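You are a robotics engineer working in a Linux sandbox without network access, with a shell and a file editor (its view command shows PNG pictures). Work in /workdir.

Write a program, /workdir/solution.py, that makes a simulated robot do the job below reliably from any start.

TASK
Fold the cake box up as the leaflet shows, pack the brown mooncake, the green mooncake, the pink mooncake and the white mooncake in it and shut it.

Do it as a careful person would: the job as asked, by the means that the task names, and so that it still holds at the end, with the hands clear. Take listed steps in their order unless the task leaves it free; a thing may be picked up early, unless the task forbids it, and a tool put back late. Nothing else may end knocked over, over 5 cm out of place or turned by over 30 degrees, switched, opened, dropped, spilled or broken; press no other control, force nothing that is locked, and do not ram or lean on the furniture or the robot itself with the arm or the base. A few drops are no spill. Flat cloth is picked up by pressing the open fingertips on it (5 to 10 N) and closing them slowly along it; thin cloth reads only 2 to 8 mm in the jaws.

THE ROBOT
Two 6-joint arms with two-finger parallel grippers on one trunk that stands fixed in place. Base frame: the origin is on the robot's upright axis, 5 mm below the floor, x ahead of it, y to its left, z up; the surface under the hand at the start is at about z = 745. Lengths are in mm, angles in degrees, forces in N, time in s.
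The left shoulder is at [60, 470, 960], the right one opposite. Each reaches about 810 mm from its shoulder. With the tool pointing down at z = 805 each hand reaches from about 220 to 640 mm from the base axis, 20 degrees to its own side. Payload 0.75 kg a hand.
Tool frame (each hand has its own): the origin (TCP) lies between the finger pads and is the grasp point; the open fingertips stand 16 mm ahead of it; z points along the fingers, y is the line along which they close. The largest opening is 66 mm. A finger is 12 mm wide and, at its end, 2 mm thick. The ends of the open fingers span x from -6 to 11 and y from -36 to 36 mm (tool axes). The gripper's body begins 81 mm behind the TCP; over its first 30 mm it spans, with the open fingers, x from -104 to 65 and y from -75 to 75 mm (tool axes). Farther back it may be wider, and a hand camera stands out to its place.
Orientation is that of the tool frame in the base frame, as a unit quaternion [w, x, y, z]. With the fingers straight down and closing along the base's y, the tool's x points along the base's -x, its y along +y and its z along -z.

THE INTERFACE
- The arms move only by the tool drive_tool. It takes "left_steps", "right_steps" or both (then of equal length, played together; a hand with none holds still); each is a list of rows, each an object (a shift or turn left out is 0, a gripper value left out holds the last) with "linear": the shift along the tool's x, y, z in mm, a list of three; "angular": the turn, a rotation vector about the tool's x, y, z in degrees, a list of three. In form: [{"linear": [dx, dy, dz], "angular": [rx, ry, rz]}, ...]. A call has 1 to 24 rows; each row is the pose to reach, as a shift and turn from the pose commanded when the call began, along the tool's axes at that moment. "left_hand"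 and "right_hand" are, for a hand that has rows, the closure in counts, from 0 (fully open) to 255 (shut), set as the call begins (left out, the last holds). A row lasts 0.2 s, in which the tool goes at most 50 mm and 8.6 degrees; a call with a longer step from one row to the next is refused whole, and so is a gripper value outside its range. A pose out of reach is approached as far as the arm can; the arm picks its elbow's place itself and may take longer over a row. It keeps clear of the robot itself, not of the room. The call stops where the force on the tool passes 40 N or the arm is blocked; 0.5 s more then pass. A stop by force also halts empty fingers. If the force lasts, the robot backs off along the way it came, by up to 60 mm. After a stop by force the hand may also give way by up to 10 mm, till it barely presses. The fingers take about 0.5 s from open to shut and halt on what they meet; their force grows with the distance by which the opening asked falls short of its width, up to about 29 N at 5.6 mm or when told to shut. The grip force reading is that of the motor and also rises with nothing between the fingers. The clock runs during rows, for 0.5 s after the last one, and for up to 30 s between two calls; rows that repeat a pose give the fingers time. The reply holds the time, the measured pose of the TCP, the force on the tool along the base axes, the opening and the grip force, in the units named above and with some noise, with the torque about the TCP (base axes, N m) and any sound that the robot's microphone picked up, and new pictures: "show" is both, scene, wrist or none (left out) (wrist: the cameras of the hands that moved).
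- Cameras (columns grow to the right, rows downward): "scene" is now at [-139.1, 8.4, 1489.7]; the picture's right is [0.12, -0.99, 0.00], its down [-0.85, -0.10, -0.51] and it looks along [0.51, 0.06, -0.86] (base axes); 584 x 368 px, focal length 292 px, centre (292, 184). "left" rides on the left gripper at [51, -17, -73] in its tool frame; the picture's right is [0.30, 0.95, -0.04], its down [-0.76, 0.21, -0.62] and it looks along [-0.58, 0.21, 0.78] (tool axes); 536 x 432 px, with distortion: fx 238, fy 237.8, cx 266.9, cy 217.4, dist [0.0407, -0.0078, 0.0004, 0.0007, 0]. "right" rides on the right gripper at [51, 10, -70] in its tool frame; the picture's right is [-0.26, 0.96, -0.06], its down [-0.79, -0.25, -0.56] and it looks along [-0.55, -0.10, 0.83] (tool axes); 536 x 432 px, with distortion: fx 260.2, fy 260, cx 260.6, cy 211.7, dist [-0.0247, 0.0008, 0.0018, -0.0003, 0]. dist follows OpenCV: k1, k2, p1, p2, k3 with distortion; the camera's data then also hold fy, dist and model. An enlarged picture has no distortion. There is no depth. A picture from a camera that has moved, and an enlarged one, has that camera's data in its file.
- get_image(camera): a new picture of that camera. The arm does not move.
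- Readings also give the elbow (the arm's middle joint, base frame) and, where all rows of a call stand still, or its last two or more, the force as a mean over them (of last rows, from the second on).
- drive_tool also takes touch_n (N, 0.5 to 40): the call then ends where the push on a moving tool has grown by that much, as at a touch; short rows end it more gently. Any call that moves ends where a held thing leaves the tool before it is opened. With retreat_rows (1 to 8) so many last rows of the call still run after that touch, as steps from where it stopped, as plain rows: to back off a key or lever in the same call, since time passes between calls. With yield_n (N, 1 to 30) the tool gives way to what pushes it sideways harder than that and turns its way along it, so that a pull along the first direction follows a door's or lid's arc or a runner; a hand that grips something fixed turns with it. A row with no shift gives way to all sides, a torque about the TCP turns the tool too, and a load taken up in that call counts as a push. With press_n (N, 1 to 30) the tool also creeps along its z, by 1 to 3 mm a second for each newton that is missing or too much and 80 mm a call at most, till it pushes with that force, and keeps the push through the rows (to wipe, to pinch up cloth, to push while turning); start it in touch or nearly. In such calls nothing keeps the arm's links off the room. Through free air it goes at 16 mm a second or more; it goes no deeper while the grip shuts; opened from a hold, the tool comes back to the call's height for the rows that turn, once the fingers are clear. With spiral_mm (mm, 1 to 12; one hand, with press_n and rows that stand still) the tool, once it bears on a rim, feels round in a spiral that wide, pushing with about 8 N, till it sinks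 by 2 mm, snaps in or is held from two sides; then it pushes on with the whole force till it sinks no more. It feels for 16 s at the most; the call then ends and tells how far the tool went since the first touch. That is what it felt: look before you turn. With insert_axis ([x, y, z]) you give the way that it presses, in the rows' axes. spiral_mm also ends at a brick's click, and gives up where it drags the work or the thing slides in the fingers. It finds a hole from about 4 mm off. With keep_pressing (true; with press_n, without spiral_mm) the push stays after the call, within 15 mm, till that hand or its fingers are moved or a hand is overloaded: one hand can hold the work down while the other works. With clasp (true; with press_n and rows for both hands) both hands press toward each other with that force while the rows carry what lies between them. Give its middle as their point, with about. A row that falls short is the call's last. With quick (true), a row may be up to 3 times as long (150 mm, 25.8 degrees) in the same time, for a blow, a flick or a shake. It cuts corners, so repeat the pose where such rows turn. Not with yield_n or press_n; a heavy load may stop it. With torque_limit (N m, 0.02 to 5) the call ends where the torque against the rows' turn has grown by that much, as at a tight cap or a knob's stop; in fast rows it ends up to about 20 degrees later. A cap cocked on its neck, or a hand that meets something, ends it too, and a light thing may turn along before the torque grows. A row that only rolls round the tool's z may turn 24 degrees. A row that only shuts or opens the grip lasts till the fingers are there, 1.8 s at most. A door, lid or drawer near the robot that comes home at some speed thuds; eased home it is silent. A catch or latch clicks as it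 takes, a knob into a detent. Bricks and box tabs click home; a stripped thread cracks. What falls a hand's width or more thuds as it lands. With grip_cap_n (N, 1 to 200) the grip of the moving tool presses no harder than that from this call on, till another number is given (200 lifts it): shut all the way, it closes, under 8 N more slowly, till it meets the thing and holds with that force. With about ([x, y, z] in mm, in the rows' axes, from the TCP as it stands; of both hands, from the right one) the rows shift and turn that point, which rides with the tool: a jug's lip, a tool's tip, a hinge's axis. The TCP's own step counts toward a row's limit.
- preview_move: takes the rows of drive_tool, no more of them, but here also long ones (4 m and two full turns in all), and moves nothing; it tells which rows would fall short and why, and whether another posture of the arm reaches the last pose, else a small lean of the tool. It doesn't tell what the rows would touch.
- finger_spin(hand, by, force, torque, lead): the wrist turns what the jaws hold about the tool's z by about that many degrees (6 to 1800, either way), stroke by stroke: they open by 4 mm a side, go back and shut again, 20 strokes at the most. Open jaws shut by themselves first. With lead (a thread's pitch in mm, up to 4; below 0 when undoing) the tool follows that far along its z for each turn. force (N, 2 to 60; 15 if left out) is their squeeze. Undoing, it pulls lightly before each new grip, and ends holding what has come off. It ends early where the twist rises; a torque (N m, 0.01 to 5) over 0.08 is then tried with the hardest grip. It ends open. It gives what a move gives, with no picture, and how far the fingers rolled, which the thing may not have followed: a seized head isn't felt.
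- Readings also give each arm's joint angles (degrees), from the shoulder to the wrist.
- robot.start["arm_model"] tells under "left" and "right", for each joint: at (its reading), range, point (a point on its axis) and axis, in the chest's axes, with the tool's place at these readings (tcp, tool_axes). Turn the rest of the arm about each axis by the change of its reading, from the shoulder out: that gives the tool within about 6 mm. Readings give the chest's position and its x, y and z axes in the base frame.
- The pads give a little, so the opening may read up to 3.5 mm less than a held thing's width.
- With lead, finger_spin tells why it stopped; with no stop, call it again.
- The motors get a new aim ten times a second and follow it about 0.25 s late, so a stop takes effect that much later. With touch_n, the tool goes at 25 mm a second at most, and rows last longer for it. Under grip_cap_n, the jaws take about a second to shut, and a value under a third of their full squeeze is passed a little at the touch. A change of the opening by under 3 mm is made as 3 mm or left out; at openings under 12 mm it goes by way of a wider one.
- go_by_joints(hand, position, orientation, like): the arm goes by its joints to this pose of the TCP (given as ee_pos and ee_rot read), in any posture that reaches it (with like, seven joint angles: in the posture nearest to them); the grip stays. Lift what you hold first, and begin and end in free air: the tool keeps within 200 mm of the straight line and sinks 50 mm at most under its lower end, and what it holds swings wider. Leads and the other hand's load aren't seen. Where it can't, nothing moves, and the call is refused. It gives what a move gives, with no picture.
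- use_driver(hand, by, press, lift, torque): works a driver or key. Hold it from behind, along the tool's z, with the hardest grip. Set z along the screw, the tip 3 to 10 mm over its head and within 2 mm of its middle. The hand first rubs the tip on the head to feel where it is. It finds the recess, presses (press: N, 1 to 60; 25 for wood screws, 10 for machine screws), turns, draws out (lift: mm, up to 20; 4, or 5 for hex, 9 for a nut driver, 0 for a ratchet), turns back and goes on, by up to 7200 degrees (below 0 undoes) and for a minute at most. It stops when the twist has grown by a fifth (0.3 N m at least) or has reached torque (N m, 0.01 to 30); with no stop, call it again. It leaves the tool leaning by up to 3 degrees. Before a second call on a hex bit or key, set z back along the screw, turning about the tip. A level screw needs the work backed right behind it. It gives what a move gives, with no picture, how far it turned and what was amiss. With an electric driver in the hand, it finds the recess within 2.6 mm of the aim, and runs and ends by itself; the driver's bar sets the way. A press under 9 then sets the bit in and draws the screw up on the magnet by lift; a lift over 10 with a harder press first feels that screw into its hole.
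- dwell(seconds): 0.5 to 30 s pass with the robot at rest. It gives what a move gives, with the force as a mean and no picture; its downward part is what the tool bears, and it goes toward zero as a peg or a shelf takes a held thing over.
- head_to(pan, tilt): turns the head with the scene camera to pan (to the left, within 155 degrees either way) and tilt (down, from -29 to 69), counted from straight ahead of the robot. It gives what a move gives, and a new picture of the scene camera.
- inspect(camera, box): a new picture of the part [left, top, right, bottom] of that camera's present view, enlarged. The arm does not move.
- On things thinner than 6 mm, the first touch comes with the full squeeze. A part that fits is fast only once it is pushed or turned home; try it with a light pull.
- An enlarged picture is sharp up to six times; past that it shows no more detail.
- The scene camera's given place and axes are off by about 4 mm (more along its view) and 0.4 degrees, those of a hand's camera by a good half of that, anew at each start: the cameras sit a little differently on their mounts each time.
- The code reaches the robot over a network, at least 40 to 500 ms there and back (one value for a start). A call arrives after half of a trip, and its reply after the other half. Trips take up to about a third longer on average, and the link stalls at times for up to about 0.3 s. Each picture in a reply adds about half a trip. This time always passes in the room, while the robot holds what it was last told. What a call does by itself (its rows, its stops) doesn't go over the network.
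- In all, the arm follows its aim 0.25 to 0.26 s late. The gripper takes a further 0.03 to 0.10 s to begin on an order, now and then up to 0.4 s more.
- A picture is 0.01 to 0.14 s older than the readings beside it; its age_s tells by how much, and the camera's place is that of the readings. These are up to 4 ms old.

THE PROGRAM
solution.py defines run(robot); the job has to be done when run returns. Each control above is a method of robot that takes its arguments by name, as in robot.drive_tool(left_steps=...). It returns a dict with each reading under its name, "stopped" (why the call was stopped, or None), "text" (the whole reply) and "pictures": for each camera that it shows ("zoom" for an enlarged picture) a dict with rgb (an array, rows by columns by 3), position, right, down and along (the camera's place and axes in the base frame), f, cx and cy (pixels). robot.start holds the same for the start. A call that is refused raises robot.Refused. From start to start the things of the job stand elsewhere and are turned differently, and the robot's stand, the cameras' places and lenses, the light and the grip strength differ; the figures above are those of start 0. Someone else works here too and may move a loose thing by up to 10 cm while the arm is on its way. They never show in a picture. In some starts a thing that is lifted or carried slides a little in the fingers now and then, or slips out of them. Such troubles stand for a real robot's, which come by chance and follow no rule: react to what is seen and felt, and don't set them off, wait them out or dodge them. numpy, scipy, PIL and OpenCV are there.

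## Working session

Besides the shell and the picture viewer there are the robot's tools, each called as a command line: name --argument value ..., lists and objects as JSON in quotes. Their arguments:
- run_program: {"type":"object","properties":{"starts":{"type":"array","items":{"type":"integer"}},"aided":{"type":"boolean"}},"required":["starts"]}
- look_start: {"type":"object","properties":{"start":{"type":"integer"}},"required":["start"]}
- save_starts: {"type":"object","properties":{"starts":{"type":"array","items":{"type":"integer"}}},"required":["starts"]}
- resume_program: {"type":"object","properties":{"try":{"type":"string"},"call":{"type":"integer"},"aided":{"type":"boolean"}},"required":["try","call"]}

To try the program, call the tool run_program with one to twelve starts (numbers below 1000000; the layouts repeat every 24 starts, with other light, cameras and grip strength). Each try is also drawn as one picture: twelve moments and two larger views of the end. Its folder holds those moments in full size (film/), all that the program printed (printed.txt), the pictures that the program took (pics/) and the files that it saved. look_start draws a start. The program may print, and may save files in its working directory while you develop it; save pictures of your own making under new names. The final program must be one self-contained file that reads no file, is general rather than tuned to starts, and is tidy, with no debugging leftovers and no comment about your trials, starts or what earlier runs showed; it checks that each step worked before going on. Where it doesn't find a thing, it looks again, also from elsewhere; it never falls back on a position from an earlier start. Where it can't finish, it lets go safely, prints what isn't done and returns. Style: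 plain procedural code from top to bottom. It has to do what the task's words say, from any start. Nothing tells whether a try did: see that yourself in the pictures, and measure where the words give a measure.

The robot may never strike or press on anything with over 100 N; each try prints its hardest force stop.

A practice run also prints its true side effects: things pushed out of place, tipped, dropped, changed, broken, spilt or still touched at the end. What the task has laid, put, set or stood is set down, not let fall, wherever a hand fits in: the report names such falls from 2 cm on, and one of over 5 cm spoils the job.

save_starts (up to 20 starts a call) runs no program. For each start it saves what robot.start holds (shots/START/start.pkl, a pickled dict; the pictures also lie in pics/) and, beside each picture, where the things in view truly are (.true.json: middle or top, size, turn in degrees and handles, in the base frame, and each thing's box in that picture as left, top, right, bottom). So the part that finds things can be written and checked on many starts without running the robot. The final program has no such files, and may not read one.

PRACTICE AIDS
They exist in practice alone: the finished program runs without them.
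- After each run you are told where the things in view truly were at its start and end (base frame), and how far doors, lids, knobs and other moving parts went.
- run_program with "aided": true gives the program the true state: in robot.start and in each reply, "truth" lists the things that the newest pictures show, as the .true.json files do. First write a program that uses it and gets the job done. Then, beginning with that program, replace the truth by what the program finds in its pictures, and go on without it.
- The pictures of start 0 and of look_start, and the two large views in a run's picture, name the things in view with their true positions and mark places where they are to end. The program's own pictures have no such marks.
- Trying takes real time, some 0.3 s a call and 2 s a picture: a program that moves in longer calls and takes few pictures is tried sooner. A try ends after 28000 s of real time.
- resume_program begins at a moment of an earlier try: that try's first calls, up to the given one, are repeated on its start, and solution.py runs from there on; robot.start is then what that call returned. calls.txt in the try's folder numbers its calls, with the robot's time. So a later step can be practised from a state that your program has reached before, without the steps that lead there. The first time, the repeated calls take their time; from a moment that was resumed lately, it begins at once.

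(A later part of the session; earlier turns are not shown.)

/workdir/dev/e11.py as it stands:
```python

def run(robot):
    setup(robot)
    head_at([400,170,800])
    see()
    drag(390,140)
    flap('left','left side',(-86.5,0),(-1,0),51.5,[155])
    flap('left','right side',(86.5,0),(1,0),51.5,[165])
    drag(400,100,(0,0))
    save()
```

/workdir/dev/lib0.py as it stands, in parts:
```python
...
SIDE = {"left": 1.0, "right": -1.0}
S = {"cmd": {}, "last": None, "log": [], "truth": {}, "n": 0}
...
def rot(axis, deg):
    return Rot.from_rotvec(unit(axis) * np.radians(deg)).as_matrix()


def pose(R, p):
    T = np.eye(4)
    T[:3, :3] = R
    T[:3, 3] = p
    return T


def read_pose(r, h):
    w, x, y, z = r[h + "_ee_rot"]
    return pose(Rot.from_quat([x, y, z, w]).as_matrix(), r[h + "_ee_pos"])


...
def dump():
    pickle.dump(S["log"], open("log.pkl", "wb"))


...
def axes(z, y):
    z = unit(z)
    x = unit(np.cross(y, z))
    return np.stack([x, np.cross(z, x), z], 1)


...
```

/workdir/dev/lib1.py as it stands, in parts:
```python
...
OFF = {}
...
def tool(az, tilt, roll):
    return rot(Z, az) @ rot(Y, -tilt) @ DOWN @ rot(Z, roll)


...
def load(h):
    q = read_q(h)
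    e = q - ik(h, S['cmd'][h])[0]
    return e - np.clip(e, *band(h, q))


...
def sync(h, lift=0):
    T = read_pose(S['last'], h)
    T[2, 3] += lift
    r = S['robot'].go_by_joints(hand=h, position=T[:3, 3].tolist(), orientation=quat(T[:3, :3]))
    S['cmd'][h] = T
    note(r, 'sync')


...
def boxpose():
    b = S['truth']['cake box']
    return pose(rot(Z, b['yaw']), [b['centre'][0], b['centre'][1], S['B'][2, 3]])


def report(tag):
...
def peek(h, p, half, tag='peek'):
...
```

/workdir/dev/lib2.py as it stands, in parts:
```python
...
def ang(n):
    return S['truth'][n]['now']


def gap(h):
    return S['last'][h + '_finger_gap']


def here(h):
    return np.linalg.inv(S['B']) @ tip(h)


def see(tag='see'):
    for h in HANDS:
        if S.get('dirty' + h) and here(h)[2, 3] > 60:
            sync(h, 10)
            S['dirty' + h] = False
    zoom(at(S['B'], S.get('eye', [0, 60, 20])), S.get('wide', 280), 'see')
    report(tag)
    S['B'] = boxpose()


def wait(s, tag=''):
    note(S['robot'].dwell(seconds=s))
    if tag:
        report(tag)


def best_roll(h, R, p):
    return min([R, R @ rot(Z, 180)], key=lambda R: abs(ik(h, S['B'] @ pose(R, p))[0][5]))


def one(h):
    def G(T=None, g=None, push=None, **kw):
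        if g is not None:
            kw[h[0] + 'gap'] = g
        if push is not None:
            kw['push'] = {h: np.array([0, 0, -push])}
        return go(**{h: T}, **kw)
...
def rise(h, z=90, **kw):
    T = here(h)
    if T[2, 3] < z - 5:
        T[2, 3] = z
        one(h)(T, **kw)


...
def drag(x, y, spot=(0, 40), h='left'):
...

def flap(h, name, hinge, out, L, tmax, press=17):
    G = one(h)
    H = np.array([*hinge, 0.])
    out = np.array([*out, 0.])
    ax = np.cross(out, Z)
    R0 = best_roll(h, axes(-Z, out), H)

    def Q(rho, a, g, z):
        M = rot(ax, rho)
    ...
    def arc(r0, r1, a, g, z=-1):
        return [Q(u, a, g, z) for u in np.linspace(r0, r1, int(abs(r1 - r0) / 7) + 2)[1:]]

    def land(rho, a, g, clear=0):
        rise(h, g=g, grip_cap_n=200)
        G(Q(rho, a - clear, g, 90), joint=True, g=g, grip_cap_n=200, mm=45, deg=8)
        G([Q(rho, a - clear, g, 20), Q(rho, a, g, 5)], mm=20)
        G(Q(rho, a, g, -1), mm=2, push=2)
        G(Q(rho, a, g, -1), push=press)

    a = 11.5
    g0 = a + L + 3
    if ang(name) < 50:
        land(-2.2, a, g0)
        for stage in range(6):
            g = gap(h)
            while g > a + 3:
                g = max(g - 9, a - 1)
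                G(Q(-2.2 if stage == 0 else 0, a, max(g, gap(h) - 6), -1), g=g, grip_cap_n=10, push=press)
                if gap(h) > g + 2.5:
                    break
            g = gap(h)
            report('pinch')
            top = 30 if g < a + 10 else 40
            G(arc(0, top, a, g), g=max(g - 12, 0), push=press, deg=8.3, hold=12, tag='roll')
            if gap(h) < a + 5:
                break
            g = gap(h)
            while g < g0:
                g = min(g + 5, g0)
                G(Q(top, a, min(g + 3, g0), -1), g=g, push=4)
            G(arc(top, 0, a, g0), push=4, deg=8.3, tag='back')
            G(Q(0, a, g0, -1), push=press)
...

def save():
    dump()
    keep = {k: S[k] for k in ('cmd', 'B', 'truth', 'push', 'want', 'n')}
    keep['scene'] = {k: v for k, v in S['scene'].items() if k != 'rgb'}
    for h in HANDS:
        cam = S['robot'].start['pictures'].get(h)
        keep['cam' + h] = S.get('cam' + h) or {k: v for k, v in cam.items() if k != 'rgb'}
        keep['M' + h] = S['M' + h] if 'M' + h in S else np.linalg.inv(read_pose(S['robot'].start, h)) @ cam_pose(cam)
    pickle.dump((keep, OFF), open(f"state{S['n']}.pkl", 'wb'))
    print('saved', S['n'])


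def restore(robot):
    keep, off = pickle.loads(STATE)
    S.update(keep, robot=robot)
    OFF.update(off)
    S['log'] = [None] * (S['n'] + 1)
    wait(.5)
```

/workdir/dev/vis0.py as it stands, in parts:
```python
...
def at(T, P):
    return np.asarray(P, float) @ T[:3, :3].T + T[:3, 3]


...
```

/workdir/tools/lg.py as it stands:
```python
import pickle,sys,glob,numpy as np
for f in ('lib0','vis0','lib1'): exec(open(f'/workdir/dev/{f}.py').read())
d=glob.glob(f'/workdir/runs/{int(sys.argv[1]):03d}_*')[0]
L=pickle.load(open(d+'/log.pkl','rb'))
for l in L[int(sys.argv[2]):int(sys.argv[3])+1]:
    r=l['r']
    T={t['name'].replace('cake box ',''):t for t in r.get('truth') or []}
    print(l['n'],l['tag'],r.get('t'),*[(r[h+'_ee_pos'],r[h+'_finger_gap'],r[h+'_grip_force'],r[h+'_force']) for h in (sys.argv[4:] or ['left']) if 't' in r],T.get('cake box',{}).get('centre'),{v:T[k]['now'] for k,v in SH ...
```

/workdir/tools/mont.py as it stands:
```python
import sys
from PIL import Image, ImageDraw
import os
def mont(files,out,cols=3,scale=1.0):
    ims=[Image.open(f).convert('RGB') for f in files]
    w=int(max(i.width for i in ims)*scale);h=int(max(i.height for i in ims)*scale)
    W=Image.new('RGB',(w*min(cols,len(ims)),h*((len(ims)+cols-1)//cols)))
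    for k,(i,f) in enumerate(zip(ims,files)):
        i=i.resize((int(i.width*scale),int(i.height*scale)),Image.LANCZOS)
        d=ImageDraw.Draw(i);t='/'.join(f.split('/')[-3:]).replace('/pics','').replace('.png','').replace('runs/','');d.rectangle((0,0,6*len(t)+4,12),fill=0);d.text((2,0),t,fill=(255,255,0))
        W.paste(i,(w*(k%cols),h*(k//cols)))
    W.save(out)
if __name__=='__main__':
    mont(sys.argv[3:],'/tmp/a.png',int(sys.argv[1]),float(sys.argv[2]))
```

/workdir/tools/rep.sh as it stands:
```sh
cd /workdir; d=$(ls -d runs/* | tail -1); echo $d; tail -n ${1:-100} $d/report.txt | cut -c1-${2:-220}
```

run_program --starts '[13]' --aided true

```text
start 13: the program ran to its end; ended at 273 s after 169 calls; force stops 0; side effects: none; picture: runs/029_start13/film.png
truly, at the start (base frame, mm): cake box middle [433.0, 76.0, 742.0], turned 20.0 degrees; brown mooncake middle [263.0, -230.0, 755.0], turned 6.0 degrees; cake box inside top [433.0, 77.0, 744.0], turned 20.0 degrees; green mooncake middle [437.0, -328.0, 755.0], turned -60.0 degrees; pink mooncake middle [557.0, -183.0, 755.0], turned 54.0 degrees; white mooncake middle [360.0, -149.0, 755.0], turned 117.0 degrees; cake box left side middle [328.0, 37.0, 742.0], turned to -0.0 degrees (shut 90.0, open 0.0); cake box left back ear middle [293.0, 133.0, 742.0], turned to 0.0 degrees (shut 90.0, open 0.0); cake box left front ear middle [363.0, -59.0, 742.0], turned to -0.0 degrees (shut 90.0, open 0.0); cake box back wall middle [398.0, 172.0, 742.0], turned to -0.0 degrees (shut 90.0, open 0.0); cake box left lid wing middle [269.0, 231.0, 742.0], turned to 0.0 degrees (shut 90.0, open 0.0); cake box front wall middle [468.0, -21.0, 742.0], turned to -0.0 degrees (shut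 90.0, open 0.0); cake box wall top middle [478.0, -48.0, 742.0], turned to -0.0 degrees (shut 90.0, open 0.0); cake box lid middle [365.0, 263.0, 742.0], turned to 0.0 degrees (shut 90.0, open 0.0); cake box inner wall middle [488.0, -74.0, 742.0], turned to -0.0 degrees (shut 90.0, open 0.0); cake box right side middle [539.0, 114.0, 742.0], turned to -0.0 degrees (shut 90.0, open 0.0)
truly, at the end (base frame, mm): cake box middle [408.0, 110.0, 742.0], turned 21.0 degrees; brown mooncake middle [263.0, -230.0, 755.0], turned 6.0 degrees; cake box inside top [408.0, 112.0, 744.0], turned 21.0 degrees; green mooncake middle [437.0, -328.0, 755.0], turned -60.0 degrees; pink mooncake middle [557.0, -183.0, 755.0], turned 54.0 degrees; white mooncake middle [360.0, -149.0, 755.0], turned 117.0 degrees; cake box left side middle [325.0, 78.0, 768.0], turned to 83.7 degrees (shut 90.0, open 0.0); cake box back wall middle [371.0, 205.0, 742.0], turned to -0.0 degrees (shut 90.0, open 0.0); cake box front wall middle [445.0, 15.0, 742.0], turned to 0.0 degrees (shut 90.0, open 0.0); cake box right side middle [513.0, 151.0, 742.0], turned to 0.2 degrees (shut 90.0, open 0.0); cake box left back ear middle [288.0, 173.0, 768.0], turned to 0.5 degrees (shut 90.0, open 0.0); cake box left front ear middle [362.0, -18.0, 768.0], turned to 0.4 degrees (shut 90.0, open 0.0); cake box wall top middle [456.0, -12.0, 742.0], turned to -0.0 degrees (shut 90.0, open 0.0); cake box right back ear middle [476.0, 245.0, 742.0], turned to 0.0 degrees (shut 90.0, open 0.0); cake box right front ear middle [550.0, 55.0, 742.0], turned to 0.0 degrees (shut 90.0, open 0.0); cake box inner wall middle [466.0, -39.0, 742.0], turned to -0.0 degrees (shut 90.0, open 0.0)
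truly, parts that move: cake box left side turns from 90 (shut) to 0 (open) degrees: -0 at the start, -0 to 141.1 on the way, 83.7 at the end; cake box left back ear turns from 90 (shut) to 0 (open) degrees: 0 at the start, -13.4 to 0.5 on the way, 0.5 at the end; cake box left front ear turns from 90 (shut) to 0 (open) degrees: -0 at the start, -13.4 to 0.4 on the way, 0.4 at the end; cake box back wall turns from 90 (shut) to 0 (open) degrees: -0 at the start, -0 to -0 on the way, -0 at the end; cake box left lid wing turns from 90 (shut) to 0 (open) degrees: 0 at the start, 0 to 0 on the way, 0 at the end; cake box front wall turns from 90 (shut) to 0 (open) degrees: -0 at the start, -0 to -0 on the way, 0 at the end; cake box wall top turns from 90 (shut) to 0 (open) degrees: -0 at the start, -0 to -0 on the way, -0 at the end; cake box lid turns from 90 (shut) to 0 (open) degrees: 0 at the start, 0 to 0 on the way, 0 at the end
saved 169
```

```bash
sh /workdir/tools/rep.sh 100 | grep -E "see|held|th1|drag|roll "
```

```text
  4 see       | box -0,1,-2 y20 t0
 11 dragged   | box -18,65,-2 y20 t0 | l -19.5,115.1,91.9 e 0.9,1.0,1.9 g66/0 F -0.0,0.0,-0.2
 18 dragged   | box -2,6,-2 y19 t0 | l -1.0,48.7,89.5 e 1.6,-0.8,-0.5 g66/0 F 0.1,-0.0,-1.7
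 24 roll     LS47 | box -1,-1,-2 y20 t0 | l -102.4,0.4,17.1 e -3.7,0.4,-2.9 g53/7 F -0.9,-1.8,12.3
 32 roll     LS65 | box 1,-1,-2 y19 t0 | l -99.7,-0.7,14.9 e -5.3,-0.7,-1.4 g46/8 F -1.5,-2.6,10.7
 46 roll     LS112 | box 5,-1,-2 y19 t0 | l -81.5,-0.3,0.9 e -1.1,-0.3,-2.1 g3/10 F -0.6,-1.7,8.4
 50 see      LS62 | box 11,0,-2 y20 t0 | l -100.7,0.1,89.6 e -0.7,0.1,-0.4 g50/0 F 0.1,-0.6,-2.1
 62 th155    LS140 LF-12 LB-12 | box 1,1,-2 y20 t0 | l -62.2,-0.3,5.9 e -6.5,-0.3,0.8 g21/6 F 0.2,-0.9,16.3
 63 held     LS141 LF-13 LB-13 | box 1,1,-2 y20 t0 | l -61.9,-0.7,5.8 e -6.3,-0.7,0.7 g21/5 F 0.3,-1.1,15.1
 70 see      LS84 | box 5,0,-2 y21 t0 | l -72.7,-0.6,90.2 e -0.2,-0.6,0.2 g52/0 F 0.2,-0.6,-1.1
 76 roll     LS84 | box 1,-1,-2 y21 t0 | l 94.7,-1.7,16.5 e -4.5,-1.7,-3.9 g52/0 F -0.3,0.3,7.4
 83 roll     LS84 | box 1,2,-2 y21 t0 | l 92.8,-0.6,15.7 e -6.6,-0.6,-4.8 g49/0 F 0.2,-0.3,9.6
 91 roll     LS84 | box 1,2,-2 y21 t0 | l 92.9,-0.9,15.8 e -6.5,-0.9,-4.8 g50/0 F 0.2,-0.4,7.9
 99 roll     LS84 | box 0,3,-2 y21 t0 | l 92.5,-0.1,16.0 e -7.0,-0.1,-4.6 g50/0 F -0.8,1.1,8.7
107 roll     LS84 | box 0,4,-2 y21 t0 | l 92.7,0.2,16.0 e -6.9,0.2,-4.7 g50/0 F 0.1,-0.3,8.9
115 roll     LS84 | box 1,4,-2 y21 t0 | l 93.9,-0.6,16.2 e -5.7,-0.6,-4.6 g50/0 F -0.0,-0.0,8.7
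125 see      LS84 | box 4,6,-2 y21 t0 | l 104.3,1.4,91.2 e 4.3,1.4,1.2 g50/0 F -0.0,0.0,-0.5
140 th165    LS84 | box 6,0,-2 y21 t0 | l 79.2,0.6,1.6 e 3.5,0.6,0.2 g6/0 F 1.9,-2.7,13.7
141 held     LS84 | box 7,1,-2 y21 t0 | l 78.0,1.4,0.0 e 2.3,1.4,-1.4 g0/0 F 1.4,-1.9,12.7
148 see      LS84 | box 3,2,-2 y21 t0 | l 89.3,2.6,88.4 e 3.6,2.6,-1.6 g26/0 F 0.5,-0.6,-2.1
155 dragged  LS84 | box -16,-38,-2 y21 t0 | l -18.0,-38.2,91.0 e 0.3,0.4,1.0 g66/0 F 0.7,-1.3,-4.7
162 dragged  LS84 | box 1,0,-2 y21 t0 | l -1.8,4.1,90.6 e -0.3,2.1,0.6 g66/0 F 0.3,-0.3,-4.5
169 dragged  LS84 | box -0,1,-2 y21 t0 | l -2.5,2.7,89.9 e -1.0,1.1,-0.1 g66/0 F 0.6,-1.2,-5.5
```

```bash
cd /workdir && python3 tools/lg.py 29 71 84 && cat > dev/e12.py <<'EOF'

def run(robot):
    restore(robot)
    h='left';G=one(h)
    H=np.array([86.5,0,0]);out=X;ax=np.cross(out,Z)
    R0 = best_roll(h, axes(-Z, out), H)
    def Q(rho, a, g, z):
        M = rot(ax, rho)
        return pose(M @ R0, H - a * out + Z * (z + 1.7 * np.sin(np.radians(max(rho, 0)))) + M @ out * g / 2)
    a=11.5
    G(Q(-2.2,a,66,90),joint=True,g=66,grip_cap_n=200)
    G(Q(-2.2,a,66,5),mm=20)
    G(Q(-2.2,a,66,-1),mm=2,push=2,tag='touch')
    G(Q(-2.2,a,66,-1),push=17,tag='press')
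    peek(h,[138,0,0],15)
    G(Q(-2.2,a,60,-1),g=57,grip_cap_n=10,push=17,tag='pinch')
    peek(h,[138,0,0],15)
    g=gap(h)
    for r in (0,2,4,8,12,20,30):
        G(Q(r,a,g,-1),g=g-12,push=17,tag=f'r{r}')
        peek(h,[138,0,r*.9],15)
        report(f"{np.degrees(np.arcsin(abs(here(h)[2,1]))):.1f}")
    dump()
EOF
python3 - <<'EOF'
s=open('/workdir/dev/e11.py').read()
s=s.replace("    flap('left','right side'","    save()\n    return\n    flap('left','right side'")
open('/workdir/dev/e11.py','w').write(s)
EOF
cat > tools/state.py <<'EOF'
import pickle,sys,glob,numpy as np
d=glob.glob('/workdir/runs/%03d_*'%int(sys.argv[1]))[0]
print('STATE =',pickle.dumps(pickle.load(open(d+'/states.pkl','rb'))[int(sys.argv[2])]))
EOF
python3 - <<'EOF'
s=open('/workdir/dev/lib2.py').read()
s=s.replace("def save():\n    dump()\n","STATES = {}\n\n\ndef save():\n").replace("""    pickle.dump((keep, OFF), open(f"state{S['n']}.pkl", 'wb'))
    print('saved', S['n'])""","""    STATES[S['n']] = pickle.loads(pickle.dumps((keep, OFF)))
    pickle.dump(STATES, open('states.pkl', 'wb'))""").replace("    S['B'] = boxpose()\n\n\ndef wait","    S['B'] = boxpose()\n    if 'push' in S: save()\n\n\ndef wait")
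open('/workdir/dev/lib2.py','w').write(s)
EOF
cat > tools/mk.sh <<'EOF'
cd /workdir; cat dev/lib0.py dev/vis0.py dev/lib1.py dev/lib2.py dev/lib3.py dev/$1.py > solution.py
if [ -n "$2" ]; then python3 tools/state.py $2 $3 >> solution.py; fi
EOF
sh tools/mk.sh e11
```

```text
71  115.0 ([509.4, 182.4, 849.3], 65.5, 0.2, [-13.0, 7.3, 0.6]) [406.0, 142.0, 742.0] {'LS': 84.2}
72  116.5 ([509.3, 175.7, 764.9], 65.5, 0.2, [2.4, -1.8, 2.1]) [406.0, 142.0, 742.0] {'LS': 84.2}
73  117.7 ([507.8, 176.1, 759.2], 65.9, 0.6, [6.2, -4.4, 7.9]) [406.0, 142.0, 742.0] {'LS': 84.1}
74  119.1 ([507.9, 176.2, 759.2], 65.9, 0.3, [5.3, -2.7, 20.1]) [406.0, 142.0, 742.0] {'LS': 84.1}
75  119.9 ([506.8, 175.7, 759.1], 63.2, 8.4, [8.7, -4.1, 19.5]) [406.0, 142.0, 742.0] {'LS': 84.1}
76 roll 124.2 ([484.8, 171.3, 770.9], 51.9, 0.0, [-2.1, 0.1, 22.0]) [407.0, 142.0, 742.0] {'LS': 84.1}
77  125.6 ([485.7, 172.0, 772.7], 55.8, 0.1, [-4.0, 2.5, 8.7]) [407.0, 142.0, 742.0] {'LS': 84.1}
78  126.4 ([487.4, 172.7, 774.2], 60.5, 0.0, [-0.3, -4.4, 9.0]) [407.0, 142.0, 742.0] {'LS': 84.1}
79  127.7 ([488.5, 173.0, 775.5], 64.4, 0.0, [-3.9, 1.6, 6.8]) [407.0, 142.0, 742.0] {'LS': 84.1}
80 back 129.4 ([505.9, 177.3, 760.6], 65.5, 0.1, [-8.7, 4.2, 7.6]) [406.0, 144.0, 742.0] {'LS': 84.1}
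81  130.8 ([506.1, 177.4, 760.1], 65.1, 0.1, [-4.9, 2.6, 20.5]) [406.0, 144.0, 742.0] {'LS': 84.1}
82  131.6 ([505.4, 177.0, 760.0], 63.6, 9.4, [9.1, -4.5, 20.8]) [406.0, 144.0, 742.0] {'LS': 84.1}
83 roll 135.8 ([482.6, 171.7, 770.1], 49.1, 0.1, [-3.3, 1.3, 21.1]) [406.0, 144.0, 742.0] {'LS': 84.1}
84  137.2 ([483.7, 172.4, 771.7], 53.0, 0.1, [-4.1, 3.2, 9.7]) [406.0, 144.0, 742.0] {'LS': 84.1}
```

run_program --starts '[13]' --aided true

```text
start 13: the program ran to its end; ended at 114 s after 70 calls; force stops 0; side effects: none; picture: runs/030_start13/film.png
truly, at the start (base frame, mm): cake box middle [433.0, 76.0, 742.0], turned 20.0 degrees; brown mooncake middle [263.0, -230.0, 755.0], turned 6.0 degrees; cake box inside top [433.0, 77.0, 744.0], turned 20.0 degrees; green mooncake middle [437.0, -328.0, 755.0], turned -60.0 degrees; pink mooncake middle [557.0, -183.0, 755.0], turned 54.0 degrees; white mooncake middle [360.0, -149.0, 755.0], turned 117.0 degrees; cake box left side middle [328.0, 37.0, 742.0], turned to -0.0 degrees (shut 90.0, open 0.0); cake box left back ear middle [293.0, 133.0, 742.0], turned to 0.0 degrees (shut 90.0, open 0.0); cake box left front ear middle [363.0, -59.0, 742.0], turned to -0.0 degrees (shut 90.0, open 0.0); cake box back wall middle [398.0, 172.0, 742.0], turned to -0.0 degrees (shut 90.0, open 0.0); cake box left lid wing middle [269.0, 231.0, 742.0], turned to 0.0 degrees (shut 90.0, open 0.0); cake box front wall middle [468.0, -21.0, 742.0], turned to -0.0 degrees (shut 90.0, open 0.0); cake box wall top middle [478.0, -48.0, 742.0], turned to -0.0 degrees (shut 90.0, open 0.0); cake box lid middle [365.0, 263.0, 742.0], turned to 0.0 degrees (shut 90.0, open 0.0); cake box inner wall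 middle [488.0, -74.0, 742.0], turned to -0.0 degrees (shut 90.0, open 0.0); cake box right side middle [539.0, 114.0, 742.0], turned to -0.0 degrees (shut 90.0, open 0.0)
truly, at the end (base frame, mm): cake box middle [402.0, 140.0, 742.0], turned 19.0 degrees; brown mooncake middle [263.0, -230.0, 755.0], turned 6.0 degrees; cake box inside top [402.0, 141.0, 744.0], turned 19.0 degrees; green mooncake middle [437.0, -328.0, 755.0], turned -60.0 degrees; pink mooncake middle [557.0, -183.0, 755.0], turned 54.0 degrees; white mooncake middle [360.0, -149.0, 755.0], turned 117.0 degrees; cake box left side middle [319.0, 111.0, 768.0], turned to 87.1 degrees (shut 90.0, open 0.0); cake box left front ear middle [347.0, 13.0, 767.0], turned to -11.0 degrees (shut 90.0, open 0.0); cake box left back ear middle [281.0, 205.0, 767.0], turned to -11.0 degrees (shut 90.0, open 0.0); cake box front wall middle [436.0, 43.0, 742.0], turned to 0.0 degrees (shut 90.0, open 0.0); cake box back wall middle [369.0, 236.0, 742.0], turned to -0.0 degrees (shut 90.0, open 0.0); cake box wall top middle [445.0, 16.0, 742.0], turned to -0.0 degrees (shut 90.0, open 0.0); cake box inner wall middle [454.0, -11.0, 742.0], turned to -0.0 degrees (shut 90.0, open 0.0); cake box right side middle [509.0, 176.0, 742.0], turned to 0.1 degrees (shut 90.0, open 0.0); cake box left lid wing middle [241.0, 298.0, 742.0], turned to 0.0 degrees (shut 90.0, open 0.0); cake box right front ear middle [542.0, 79.0, 742.0], turned to 0.0 degrees (shut 90.0, open 0.0)
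truly, parts that move: cake box left side turns from 90 (shut) to 0 (open) degrees: -0 at the start, -0 to 145.8 on the way, 87.1 at the end; cake box left back ear turns from 90 (shut) to 0 (open) degrees: 0 at the start, -27 to 0 on the way, -11 at the end; cake box left front ear turns from 90 (shut) to 0 (open) degrees: -0 at the start, -27 to -0 on the way, -11 at the end; cake box back wall turns from 90 (shut) to 0 (open) degrees: -0 at the start, -0 to -0 on the way, -0 at the end; cake box left lid wing turns from 90 (shut) to 0 (open) degrees: 0 at the start, 0 to 0 on the way, 0 at the end; cake box front wall turns from 90 (shut) to 0 (open) degrees: -0 at the start, -0 to -0 on the way, 0 at the end; cake box wall top turns from 90 (shut) to 0 (open) degrees: -0 at the start, -0 to -0 on the way, -0 at the end; cake box lid turns from 90 (shut) to 0 (open) degrees: 0 at the start, 0 to 0 on the way, 0 at the end
```

```bash
sh /workdir/tools/rep.sh 3
```

```text
runs/030_start13
 62 th155    LS144 LF-17 LB-17 | box -2,0,-2 y19 t0 | l -62.0,0.1,6.1 e -6.3,0.1,0.9 g21/7 F 0.0,-0.3,16.3
 63 held     LS146 LF-27 LB-27 | box -1,-1,-2 y19 t0 | l -61.5,-0.8,5.8 e -5.7,-0.8,0.6 g21/6 F 0.3,-0.9,12.8
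 70 see      LS87 LF-11 LB-11 | box 3,-0,-2 y19 t0 | l -73.2,-1.1,90.3 e -0.7,-1.1,0.3 g52/0 F 0.0,-0.0,-0.6
```

```bash
cd /workdir; sh tools/mk.sh e12 30 70
```

```text
(no output)
```

resume_program --try "030_start13" --call 70 --aided true

```text
start 13: the program ran to its end; ended at 131 s after 22 calls; force stops 0; side effects: cake box is still touched; cake box right side is still touched; picture: runs/031_start13/film.png
truly, at the start (base frame, mm): cake box middle [433.0, 76.0, 742.0], turned 20.0 degrees; brown mooncake middle [263.0, -230.0, 755.0], turned 6.0 degrees; cake box inside top [433.0, 77.0, 744.0], turned 20.0 degrees; green mooncake middle [437.0, -328.0, 755.0], turned -60.0 degrees; pink mooncake middle [557.0, -183.0, 755.0], turned 54.0 degrees; white mooncake middle [360.0, -149.0, 755.0], turned 117.0 degrees; cake box left side middle [328.0, 37.0, 742.0], turned to -0.0 degrees (shut 90.0, open 0.0); cake box left back ear middle [293.0, 133.0, 742.0], turned to 0.0 degrees (shut 90.0, open 0.0); cake box left front ear middle [363.0, -59.0, 742.0], turned to -0.0 degrees (shut 90.0, open 0.0); cake box back wall middle [398.0, 172.0, 742.0], turned to -0.0 degrees (shut 90.0, open 0.0); cake box left lid wing middle [269.0, 231.0, 742.0], turned to 0.0 degrees (shut 90.0, open 0.0); cake box front wall middle [468.0, -21.0, 742.0], turned to -0.0 degrees (shut 90.0, open 0.0); cake box wall top middle [478.0, -48.0, 742.0], turned to -0.0 degrees (shut 90.0, open 0.0); cake box lid middle [365.0, 263.0, 742.0], turned to 0.0 degrees (shut 90.0, open 0.0); cake box inner wall middle [488.0, -74.0, 742.0], turned to -0.0 degrees (shut 90.0, open 0.0); cake box right side middle [539.0, 114.0, 742.0], turned to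 -0.0 degrees (shut 90.0, open 0.0)
truly, at the end (base frame, mm): cake box middle [402.0, 140.0, 742.0], turned 19.0 degrees; brown mooncake middle [263.0, -230.0, 755.0], turned 6.0 degrees; cake box inside top [401.0, 141.0, 744.0], turned 19.0 degrees; green mooncake middle [437.0, -328.0, 755.0], turned -60.0 degrees; pink mooncake middle [557.0, -183.0, 755.0], turned 54.0 degrees; white mooncake middle [360.0, -149.0, 755.0], turned 117.0 degrees; cake box right side middle [503.0, 175.0, 757.0], turned to 35.6 degrees (shut 90.0, open 0.0); cake box right front ear middle [536.0, 78.0, 757.0], turned to 0.0 degrees (shut 90.0, open 0.0); cake box right back ear middle [470.0, 271.0, 757.0], turned to 0.1 degrees (shut 90.0, open 0.0); cake box front wall middle [435.0, 43.0, 742.0], turned to 0.1 degrees (shut 90.0, open 0.0); cake box back wall middle [368.0, 236.0, 742.0], turned to 0.0 degrees (shut 90.0, open 0.0); cake box wall top middle [444.0, 16.0, 742.0], turned to -0.0 degrees (shut 90.0, open 0.0); cake box left side middle [318.0, 111.0, 768.0], turned to 86.9 degrees (shut 90.0, open 0.0); cake box inner wall middle [453.0, -11.0, 742.0], turned to -0.0 degrees (shut 90.0, open 0.0); cake box right lid wing middle [432.0, 364.0, 742.0], turned to 0.0 degrees (shut 90.0, open 0.0); cake box left front ear middle [346.0, 13.0, 767.0], turned to -11.0 degrees (shut 90.0, open 0.0)
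truly, parts that move: cake box left side turns from 90 (shut) to 0 (open) degrees: -0 at the start, -0 to 145.8 on the way, 86.9 at the end; cake box left back ear turns from 90 (shut) to 0 (open) degrees: 0 at the start, -27 to 0 on the way, -11 at the end; cake box left front ear turns from 90 (shut) to 0 (open) degrees: -0 at the start, -27 to -0 on the way, -11 at the end; cake box back wall turns from 90 (shut) to 0 (open) degrees: -0 at the start, -0 to -0 on the way, 0 at the end; cake box left lid wing turns from 90 (shut) to 0 (open) degrees: 0 at the start, 0 to 0 on the way, 0 at the end; cake box front wall turns from 90 (shut) to 0 (open) degrees: -0 at the start, -0 to 0.1 on the way, 0.1 at the end; cake box wall top turns from 90 (shut) to 0 (open) degrees: -0 at the start, -0 to -0 on the way, -0 at the end; cake box lid turns from 90 (shut) to 0 (open) degrees: 0 at the start, 0 to 0 on the way, 0 at the end
```

```bash
cd /workdir; sh /workdir/tools/rep.sh 30; python3 tools/mont.py 5 0.6 $(ls -d runs/* | tail -1)/pics/*zoom.png
```

```text
runs/031_start13
 74 touch    LS87 LF-11 LB-11? | box -0,0,-2 y19 t0 | l 107.1,-0.9,-2.2 e -0.9,-0.9,0.0 g66/0 F -0.6,0.8,4.1
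 75 press    LS87 LF-11 LB-11? | box -0,0,-2 y19 t0 | l 107.0,-0.7,-2.5 e -1.0,-0.7,-0.2 g66/0 F 0.1,-0.2,16.8
 77 pinch    LS87 LF-11 LB-11? | box -0,0,-2 y19 t0 | l 105.5,-0.6,-2.5 e 0.5,-0.6,-0.3 g63/8 F -0.3,0.9,20.7
 79 r0       LS87 RS2 LF-11 LB-11? | box -0,0,-2 y19 t0 | l 105.7,-0.4,-1.4 e -0.7,-0.4,-0.4 g63/9 F -0.5,1.1,20.4
 80 0.7      LS87 RS2 LF-11 LB-11? | box -0,0,-2 y19 t0 | l 105.7,-0.4,-1.4 e -0.7,-0.4,-0.4 g63/9 F -0.5,1.1,20.4
 81 r2       LS87 RS5 LF-11 LB-11? | box -0,0,-2 y19 t0 | l 105.6,-0.5,0.0 e -0.8,-0.5,-0.2 g63/9 F -0.9,1.3,20.6
 82 1.4      LS87 RS5 LF-11 LB-11? | box -0,0,-2 y19 t0 | l 105.6,-0.5,0.0 e -0.8,-0.5,-0.2 g63/9 F -0.9,1.3,20.6
 83 r4       LS87 RS8 LF-11 LB-11? | box -0,0,-2 y19 t0 | l 105.5,-0.6,1.2 e -0.8,-0.6,-0.2 g62/9 F -0.3,0.5,17.9
 84 3.5      LS87 RS8 LF-11 LB-11? | box -0,0,-2 y19 t0 | l 105.5,-0.6,1.2 e -0.8,-0.6,-0.2 g62/9 F -0.3,0.5,17.9
 85 r8       LS87 RS12 LF-11 LB-11? | box -0,0,-2 y19 t0 | l 105.0,-0.6,3.3 e -1.1,-0.6,-0.3 g62/8 F -0.5,1.0,17.2
 86 7.3      LS87 RS13 LF-11 LB-11? | box -0,0,-2 y19 t0 | l 105.0,-0.6,3.3 e -1.1,-0.6,-0.3 g62/8 F -0.5,1.0,17.2
 87 r12      LS87 RS17 LF-11 LB-11? | box -0,0,-2 y19 t0 | l 104.7,-0.6,5.7 e -1.0,-0.6,-0.2 g62/8 F -0.4,0.9,15.7
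 88 11.3     LS87 RS18 LF-11 LB-11? | box -0,0,-2 y19 t0 | l 104.7,-0.6,5.7 e -1.0,-0.6,-0.2 g62/8 F -0.4,0.9,15.7
 89 r20      LS87 RS28 LF-11 LB-11? | box -0,0,-2 y19 t0 | l 103.0,-0.8,9.9 e -1.5,-0.8,-0.4 g61/9 F 0.2,-0.3,15.1
 90 19.8     LS87 RS28 LF-11 LB-11? | box -0,0,-2 y19 t0 | l 103.0,-0.8,9.9 e -1.5,-0.8,-0.4 g61/9 F 0.2,-0.3,15.1
 91 r30      LS87 RS36 LF-11 LB-11? | box -0,0,-2 y19 t0 | l 103.1,-0.6,13.7 e 1.0,-0.6,-1.8 g54/6 F 1.2,-1.0,15.4
 92 29.9     LS87 RS36 LF-11 LB-11? | box -0,0,-2 y19 t0 | l 103.1,-0.6,13.7 e 1.0,-0.6,-1.8 g54/6 F 1.2,-1.0,15.4
```

View /tmp/a.png

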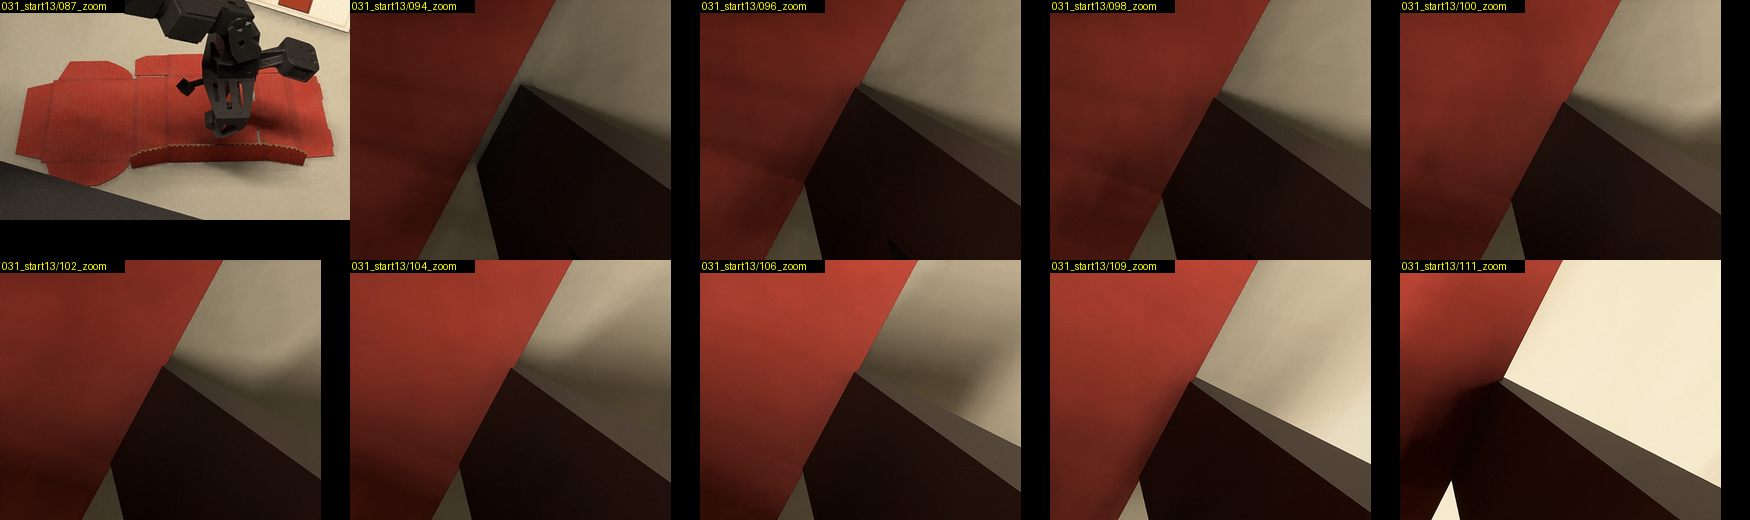

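```bash
cd /workdir && python3 - <<'EOF'
s=open('dev/lib2.py').read()
s=s.replace("    a = 11.5\n    g0 = a + L + 3","    a = 6\n    g0 = a + L + 4")
s=s.replace("G(arc(0, top, a, g), g=max(g - 12, 0), push=press, deg=8.3, hold=12, tag='roll')","G([Q(u, a, g, -1) for u in (-1, 0, 1.5, 3.5)] + arc(3.5, top, a, g), g=max(g - 12, 0), push=press, deg=3.3, hold=7, tag='roll')")
s=s.replace("top = 30 if g < a + 10 else 40","top = 35 if g < a + 10 else 42")
open('dev/lib2.py','w').write(s)
EOF
cat > dev/lib3.py <<'EOF'

def radial(h, p, tilt, roll=0):
    d = at(S['B'], p) - [60, 470 * SIDE[h], 0]
    return S['B'][:3, :3].T @ tool(np.degrees(np.arctan2(d[1], d[0])), tilt, roll)


def hold(h, x, y, tilt=25, roll=0, press=14):
    G = one(h)
    p = np.array([x, y, 0.])
    R = radial(h, p, tilt, roll)
    dz = 6 * abs(R[2, 0]) + 2 * abs(R[2, 1])
    rise(h)
    G(pose(R, p + 90 * Z), joint=True, g=0, mm=45, deg=8)
    G(pose(R, p + (dz + 5) * Z), mm=20)
    G(pose(R, p + (dz - 1) * Z), mm=2, push=2)
    G(pose(R, p + (dz - 1) * Z), push=press, tag='hold')


def section(R, depth):
    lo = np.array([(x, y, 0) for x in (-6, 6) for y in (-2, 2)]) @ R.T
    hi = np.array([(x, y, -50) for x in (-24.5, 17.5) for y in (-24, 24)]) @ R.T
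    return np.r_[lo, lo + (hi - lo) * ((depth - lo[:, 2]) / (hi[:, 2] - lo[:, 2]))[:, None]] * [1, 1, 0]


def ear(h, name, sx, sy, tops, tilt=25, roll=0, z=30, r=38):
    G = one(h)
    for top in tops:
        H = np.array([86.5 * sx, 73.1 * sy, 0])
        R = radial(h, H, tilt, roll)
        P = section(R, 48 - z)

        def Q(e, off=0, up=0):
            e = np.radians(e)
            d = np.array([-sx * np.sin(e), sy * np.cos(e), 0])
            n = np.array([sx * np.cos(e), sy * np.sin(e), 0])
            return pose(R, H + (r - P[4:].mean(0) @ d) * d + (1.5 + off - (P @ n).min()) * n + (z + up) * Z)
        e0 = ang(name)
        rise(h)
        G(Q(e0, 10, 60), joint=True, g=0, mm=45, deg=8)
        G(Q(e0, 10), mm=20)
        es = np.linspace(e0, top, 13)
        for i in range(0, 12, 3):
            G([Q(e) for e in es[i + 1:i + 4]], mm=6, tag=f'e{es[i+3]:.0f}', look=True)
        wait(5, 'held')
        G([Q(e) for e in np.linspace(top, 65, 5)] + [Q(65, 0, 70)], mm=10)
        see()
EOF
cat > dev/e13.py <<'EOF'

def run(robot):
    restore(robot)
    flap('left','right side',(86.5,0),(1,0),51.5,[158])
    drag(400,100,(0,0))
    hold('left',0,110)
    ear('right','left front ear',-1,-1,[140])
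    ear('right','right front ear',1,-1,[150],tilt=35)
    dump()
EOF
sh tools/mk.sh e13 30 70
```

```text
(no output)
```

resume_program --try "030_start13" --call 70 --aided true

```text
start 13: the program crashed; ended at 171 s after 36 calls; force stops 1, the hardest at 40 N; side effects: cake box is still touched; cake box right side is still touched; picture: runs/032_start13/film.png
truly, at the start (base frame, mm): cake box middle [433.0, 76.0, 742.0], turned 20.0 degrees; brown mooncake middle [263.0, -230.0, 755.0], turned 6.0 degrees; cake box inside top [433.0, 77.0, 744.0], turned 20.0 degrees; green mooncake middle [437.0, -328.0, 755.0], turned -60.0 degrees; pink mooncake middle [557.0, -183.0, 755.0], turned 54.0 degrees; white mooncake middle [360.0, -149.0, 755.0], turned 117.0 degrees; cake box left side middle [328.0, 37.0, 742.0], turned to -0.0 degrees (shut 90.0, open 0.0); cake box left back ear middle [293.0, 133.0, 742.0], turned to 0.0 degrees (shut 90.0, open 0.0); cake box left front ear middle [363.0, -59.0, 742.0], turned to -0.0 degrees (shut 90.0, open 0.0); cake box back wall middle [398.0, 172.0, 742.0], turned to -0.0 degrees (shut 90.0, open 0.0); cake box left lid wing middle [269.0, 231.0, 742.0], turned to 0.0 degrees (shut 90.0, open 0.0); cake box front wall middle [468.0, -21.0, 742.0], turned to -0.0 degrees (shut 90.0, open 0.0); cake box wall top middle [478.0, -48.0, 742.0], turned to -0.0 degrees (shut 90.0, open 0.0); cake box lid middle [365.0, 263.0, 742.0], turned to 0.0 degrees (shut 90.0, open 0.0); cake box inner wall middle [488.0, -74.0, 742.0], turned to -0.0 degrees (shut 90.0, open 0.0); cake box right side middle [539.0, 114.0, 742.0], turned to -0.0 degrees (shut 90.0, open 0.0)
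truly, at the end (base frame, mm): cake box middle [395.0, 141.0, 742.0], turned 19.0 degrees; brown mooncake middle [263.0, -230.0, 755.0], turned 6.0 degrees; cake box inside top [395.0, 143.0, 744.0], turned 19.0 degrees; green mooncake middle [437.0, -328.0, 755.0], turned -60.0 degrees; pink mooncake middle [557.0, -183.0, 755.0], turned 54.0 degrees; white mooncake middle [360.0, -149.0, 755.0], turned 117.0 degrees; cake box right side middle [495.0, 175.0, 760.0], turned to 43.4 degrees (shut 90.0, open 0.0); cake box right front ear middle [528.0, 78.0, 760.0], turned to 0.0 degrees (shut 90.0, open 0.0); cake box right back ear middle [462.0, 271.0, 760.0], turned to 0.0 degrees (shut 90.0, open 0.0); cake box front wall middle [428.0, 44.0, 742.0], turned to 0.0 degrees (shut 90.0, open 0.0); cake box back wall middle [362.0, 238.0, 742.0], turned to 0.0 degrees (shut 90.0, open 0.0); cake box wall top middle [438.0, 17.0, 742.0], turned to -0.0 degrees (shut 90.0, open 0.0); cake box inner wall middle [447.0, -10.0, 742.0], turned to -0.0 degrees (shut 90.0, open 0.0); cake box left side middle [312.0, 113.0, 768.0], turned to 86.7 degrees (shut 90.0, open 0.0); cake box right lid wing middle [426.0, 366.0, 742.0], turned to 0.0 degrees (shut 90.0, open 0.0); cake box left front ear middle [340.0, 15.0, 767.0], turned to -11.0 degrees (shut 90.0, open 0.0)
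truly, parts that move: cake box left side turns from 90 (shut) to 0 (open) degrees: -0 at the start, -0 to 87.1 on the way, 86.7 at the end; cake box left back ear turns from 90 (shut) to 0 (open) degrees: 0 at the start, -11 to 0 on the way, -11 at the end; cake box left front ear turns from 90 (shut) to 0 (open) degrees: -0 at the start, -11 to -0 on the way, -11 at the end; cake box back wall turns from 90 (shut) to 0 (open) degrees: -0 at the start, -0 to -0 on the way, 0 at the end; cake box left lid wing turns from 90 (shut) to 0 (open) degrees: 0 at the start, 0 to 0 on the way, 0 at the end; cake box front wall turns from 90 (shut) to 0 (open) degrees: -0 at the start, -0 to 0.1 on the way, 0 at the end; cake box wall top turns from 90 (shut) to 0 (open) degrees: -0 at the start, -0 to -0 on the way, -0 at the end; cake box lid turns from 90 (shut) to 0 (open) degrees: 0 at the start, 0 to 0 on the way, 0 at the end
STOPPED 106  stopped in row 1 (left hand): the force on the tool passed its limit at 40 N (the readings are from after the stop)
Traceback (most recent call last):
  File "solution.py", line 678, in run
    flap('left','right side',(86.5,0),(1,0),51.5,[158])
    ~~~~^^^^^^^^^^^^^^^^^^^^^^^^^^^^^^^^^^^^^^^^^^^^^^^
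  File "solution.py", line 567, in flap
    G(Q(-2.2 if stage == 0 else 0, a, max(g, gap(h) - 6), -1), g=g, grip_cap_n=10, push=press)
    ~^^^^^^^^^^^^^^^^^^^^^^^^^^^^^^^^^^^^^^^^^^^^^^^^^^^^^^^^^^^^^^^^^^^^^^^^^^^^^^^^^^^^^^^^^
  File "solution.py", line 502, in G
    return go(**{h: T}, **kw)
  File "solution.py", line 418, in go
    raise RuntimeError('stopped')
RuntimeError: stopped
```

```bash
cd /workdir; sh /workdir/tools/rep.sh 60
```

```text
runs/032_start13
 76 pinch    LS87 LF-11 LB-11? | box -0,0,-2 y19 t0 | l 108.0,-0.6,-2.4 e -0.5,-0.6,-0.3 g58/8 F -0.8,1.1,20.9
 77 roll     LS87 RS15 LF-11 LB-11? | box -1,1,-2 y19 t0 | l 102.1,-2.1,14.8 e -0.2,-2.1,-4.9 g44/0 F 3.0,-2.9,9.3
 82 back     LS87 RS15 LF-11 LB-11? | box -7,4,-2 y19 t0 | l 111.1,2.5,-0.8 e -0.1,2.5,0.2 g61/0 F 0.7,-0.9,3.6
 85 pinch    LS87 RS16 LF-11 LB-11? | box -6,3,-2 y19 t0 | l 104.7,1.8,-1.4 e 1.7,1.8,-0.4 g48/9 F -0.4,1.1,18.9
 86 roll     LS87 RS58 LF-11 LB-11? | box -6,3,-2 y19 t0 | l 98.5,0.7,15.5 e 0.3,0.7,-0.5 g46/9 F 0.1,0.9,10.0
 91 back     LS87 RS27 LF-11 LB-11? | box -7,4,-2 y19 t0 | l 111.0,2.1,-1.0 e -0.3,2.1,-0.0 g62/0 F 0.3,-0.4,3.4
 95 pinch    LS87 RS28 LF-11 LB-11? | box -7,4,-2 y19 t0 | l 101.9,1.9,-1.1 e 1.4,1.9,-0.1 g44/9 F 0.3,0.3,16.4
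 96 roll     LS87 RS70 LF-11 LB-11? | box -7,4,-2 y19 t0 | l 95.8,0.5,14.2 e -1.0,0.5,-0.6 g41/9 F 1.0,-0.5,9.7
102 back     LS87 RS35 LF-11 LB-11? | box -8,4,-2 y19 t0 | l 109.7,1.5,-0.9 e -1.5,1.5,0.1 g60/0 F 0.8,-1.3,3.4
```

```bash
cd /workdir && python3 - <<'EOF'
s=open('dev/lib2.py').read()
i=s.index("def flap(");j=s.index("STATES = {}")
s=s[:i]+'''def recover(h):
    S['cmd'][h] = read_pose(S['last'], h)
    S['push'][h] = np.zeros(3)
    T = here(h)
    one(h)([T @ pose(np.eye(3), [0, 0, -6])], g=min(66, gap(h) + 6))
    one(h)([T @ pose(np.eye(3), [0, 0, -45])], g=min(66, gap(h) + 25))
    rise(h)
    sync(h, 10)


def flap(h, name, hinge, out, L, goal, most=158):
    G = one(h)
    H = np.array([*hinge, 0.])
    out = np.array([*out, 0.])
    ax = np.cross(out, Z)
    R0 = best_roll(h, axes(-Z, out), H)

    def Q(rho, a, g, z):
        M = rot(ax, rho)
        return pose(M @ R0, H - a * out + Z * (z + 1.7 * np.sin(np.radians(max(rho, 0)))) + M @ out * g / 2)

    def arc(r0, r1, a, g, z=-1):
        return [Q(u, a, g, z) for u in np.linspace(r0, r1, int(abs(r1 - r0) / 7) + 2)[1:]]

    def land(rho, a, g, clear, press):
        rise(h)
        G(Q(rho, a - clear, g, 80), joint=True, g=g, grip_cap_n=200, mm=45, deg=8)
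        G([Q(rho, a - clear, g, 20), Q(rho, a, g, 5)], mm=20)
        G(Q(rho, a, g, -1), mm=2, push=1)
        if press:
            G(Q(rho, a, g, -1), push=press)

    def lift(th):
        flat = th < 10
        a = 6 if flat else 9
        land(-2.2 * flat, a, a + L + 4 if flat else min(66, a + L + 8), 0, 16 * flat)
        for stage in range(5):
            G(g=gap(h) - 16 if flat else 0, grip_cap_n=10, hold=3)
            g = gap(h)
            report('pinch')
            a = 5 if flat else 3
            if not flat:
                G(Q(0, a, g, -1), push=1, mm=6)
            G([Q(u, a, g, -1) for u in (-1, 0, 1.5, 3.5)] + arc(3.5, 42 if g > 12 else 35, a, g), push=16 if flat else 13, deg=3.3, hold=7, tag='roll')
            lost = gap(h) < g - 9
            G(arc(42 if g > 12 else 35, 0, a, g + 4), g=g + 4, push=1, deg=8.3, tag='back')
            flat = False
            if lost or g < 12:
                break
        G(Q(0, a, g + 4, 4))
        G(Q(0, a, g + 4, 90), g=66, mm=20)

    def overfold(th, top):
        a = min(40, 65 - L * np.cos(np.radians(th)))
        press = 12
        land(0, a, 66, 14, press)
        g = 66
        while g > a + 8:
            g = max(g - 9, a + 8)
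            G(Q(3, a, g, -1), g=g, push=press)
        G(arc(3, 35, a, g), push=press, deg=5, tag='rolled')
        n = np.array([np.sin(np.radians(top)), -np.cos(np.radians(top))])
        g1 = (1.5 + a * n[0] - 2.3 * n[1]) / np.sin(np.radians(top - 32))
        for g in np.linspace(g, g1 - 1.5, 5)[1:]:
            G(Q(35, a, g + 1.5, -1), g=g, push=press, tag='close')
        G(Q(32, a, gap(h), -1), push=press, tag=f'th{top:.0f}')
        wait(10, 'held')
        for g in np.linspace(gap(h), a + 12, 6)[1:]:
            G(Q(32, a, g + 3, -1), g=g, push=3)
        G(arc(32, 0, a, g, 3) + [Q(0, a, g, 90)], deg=8.3)

    top = None
    for k in range(8):
        th = ang(name)
        if th > goal - 3:
            return
        try:
            if th < 50:
                lift(th)
            else:
                top = most if top is None else top + (goal - th) * 1.3
                overfold(th, top)
        except RuntimeError:
            recover(h)
        see()


'''+s[j:]
open('dev/lib2.py','w').write(s)
EOF
sed -i "s/51.5,\[158\])/51.5,88)/" dev/e13.py
sh tools/mk.sh e13 30 70
```

```text
(no output)
```

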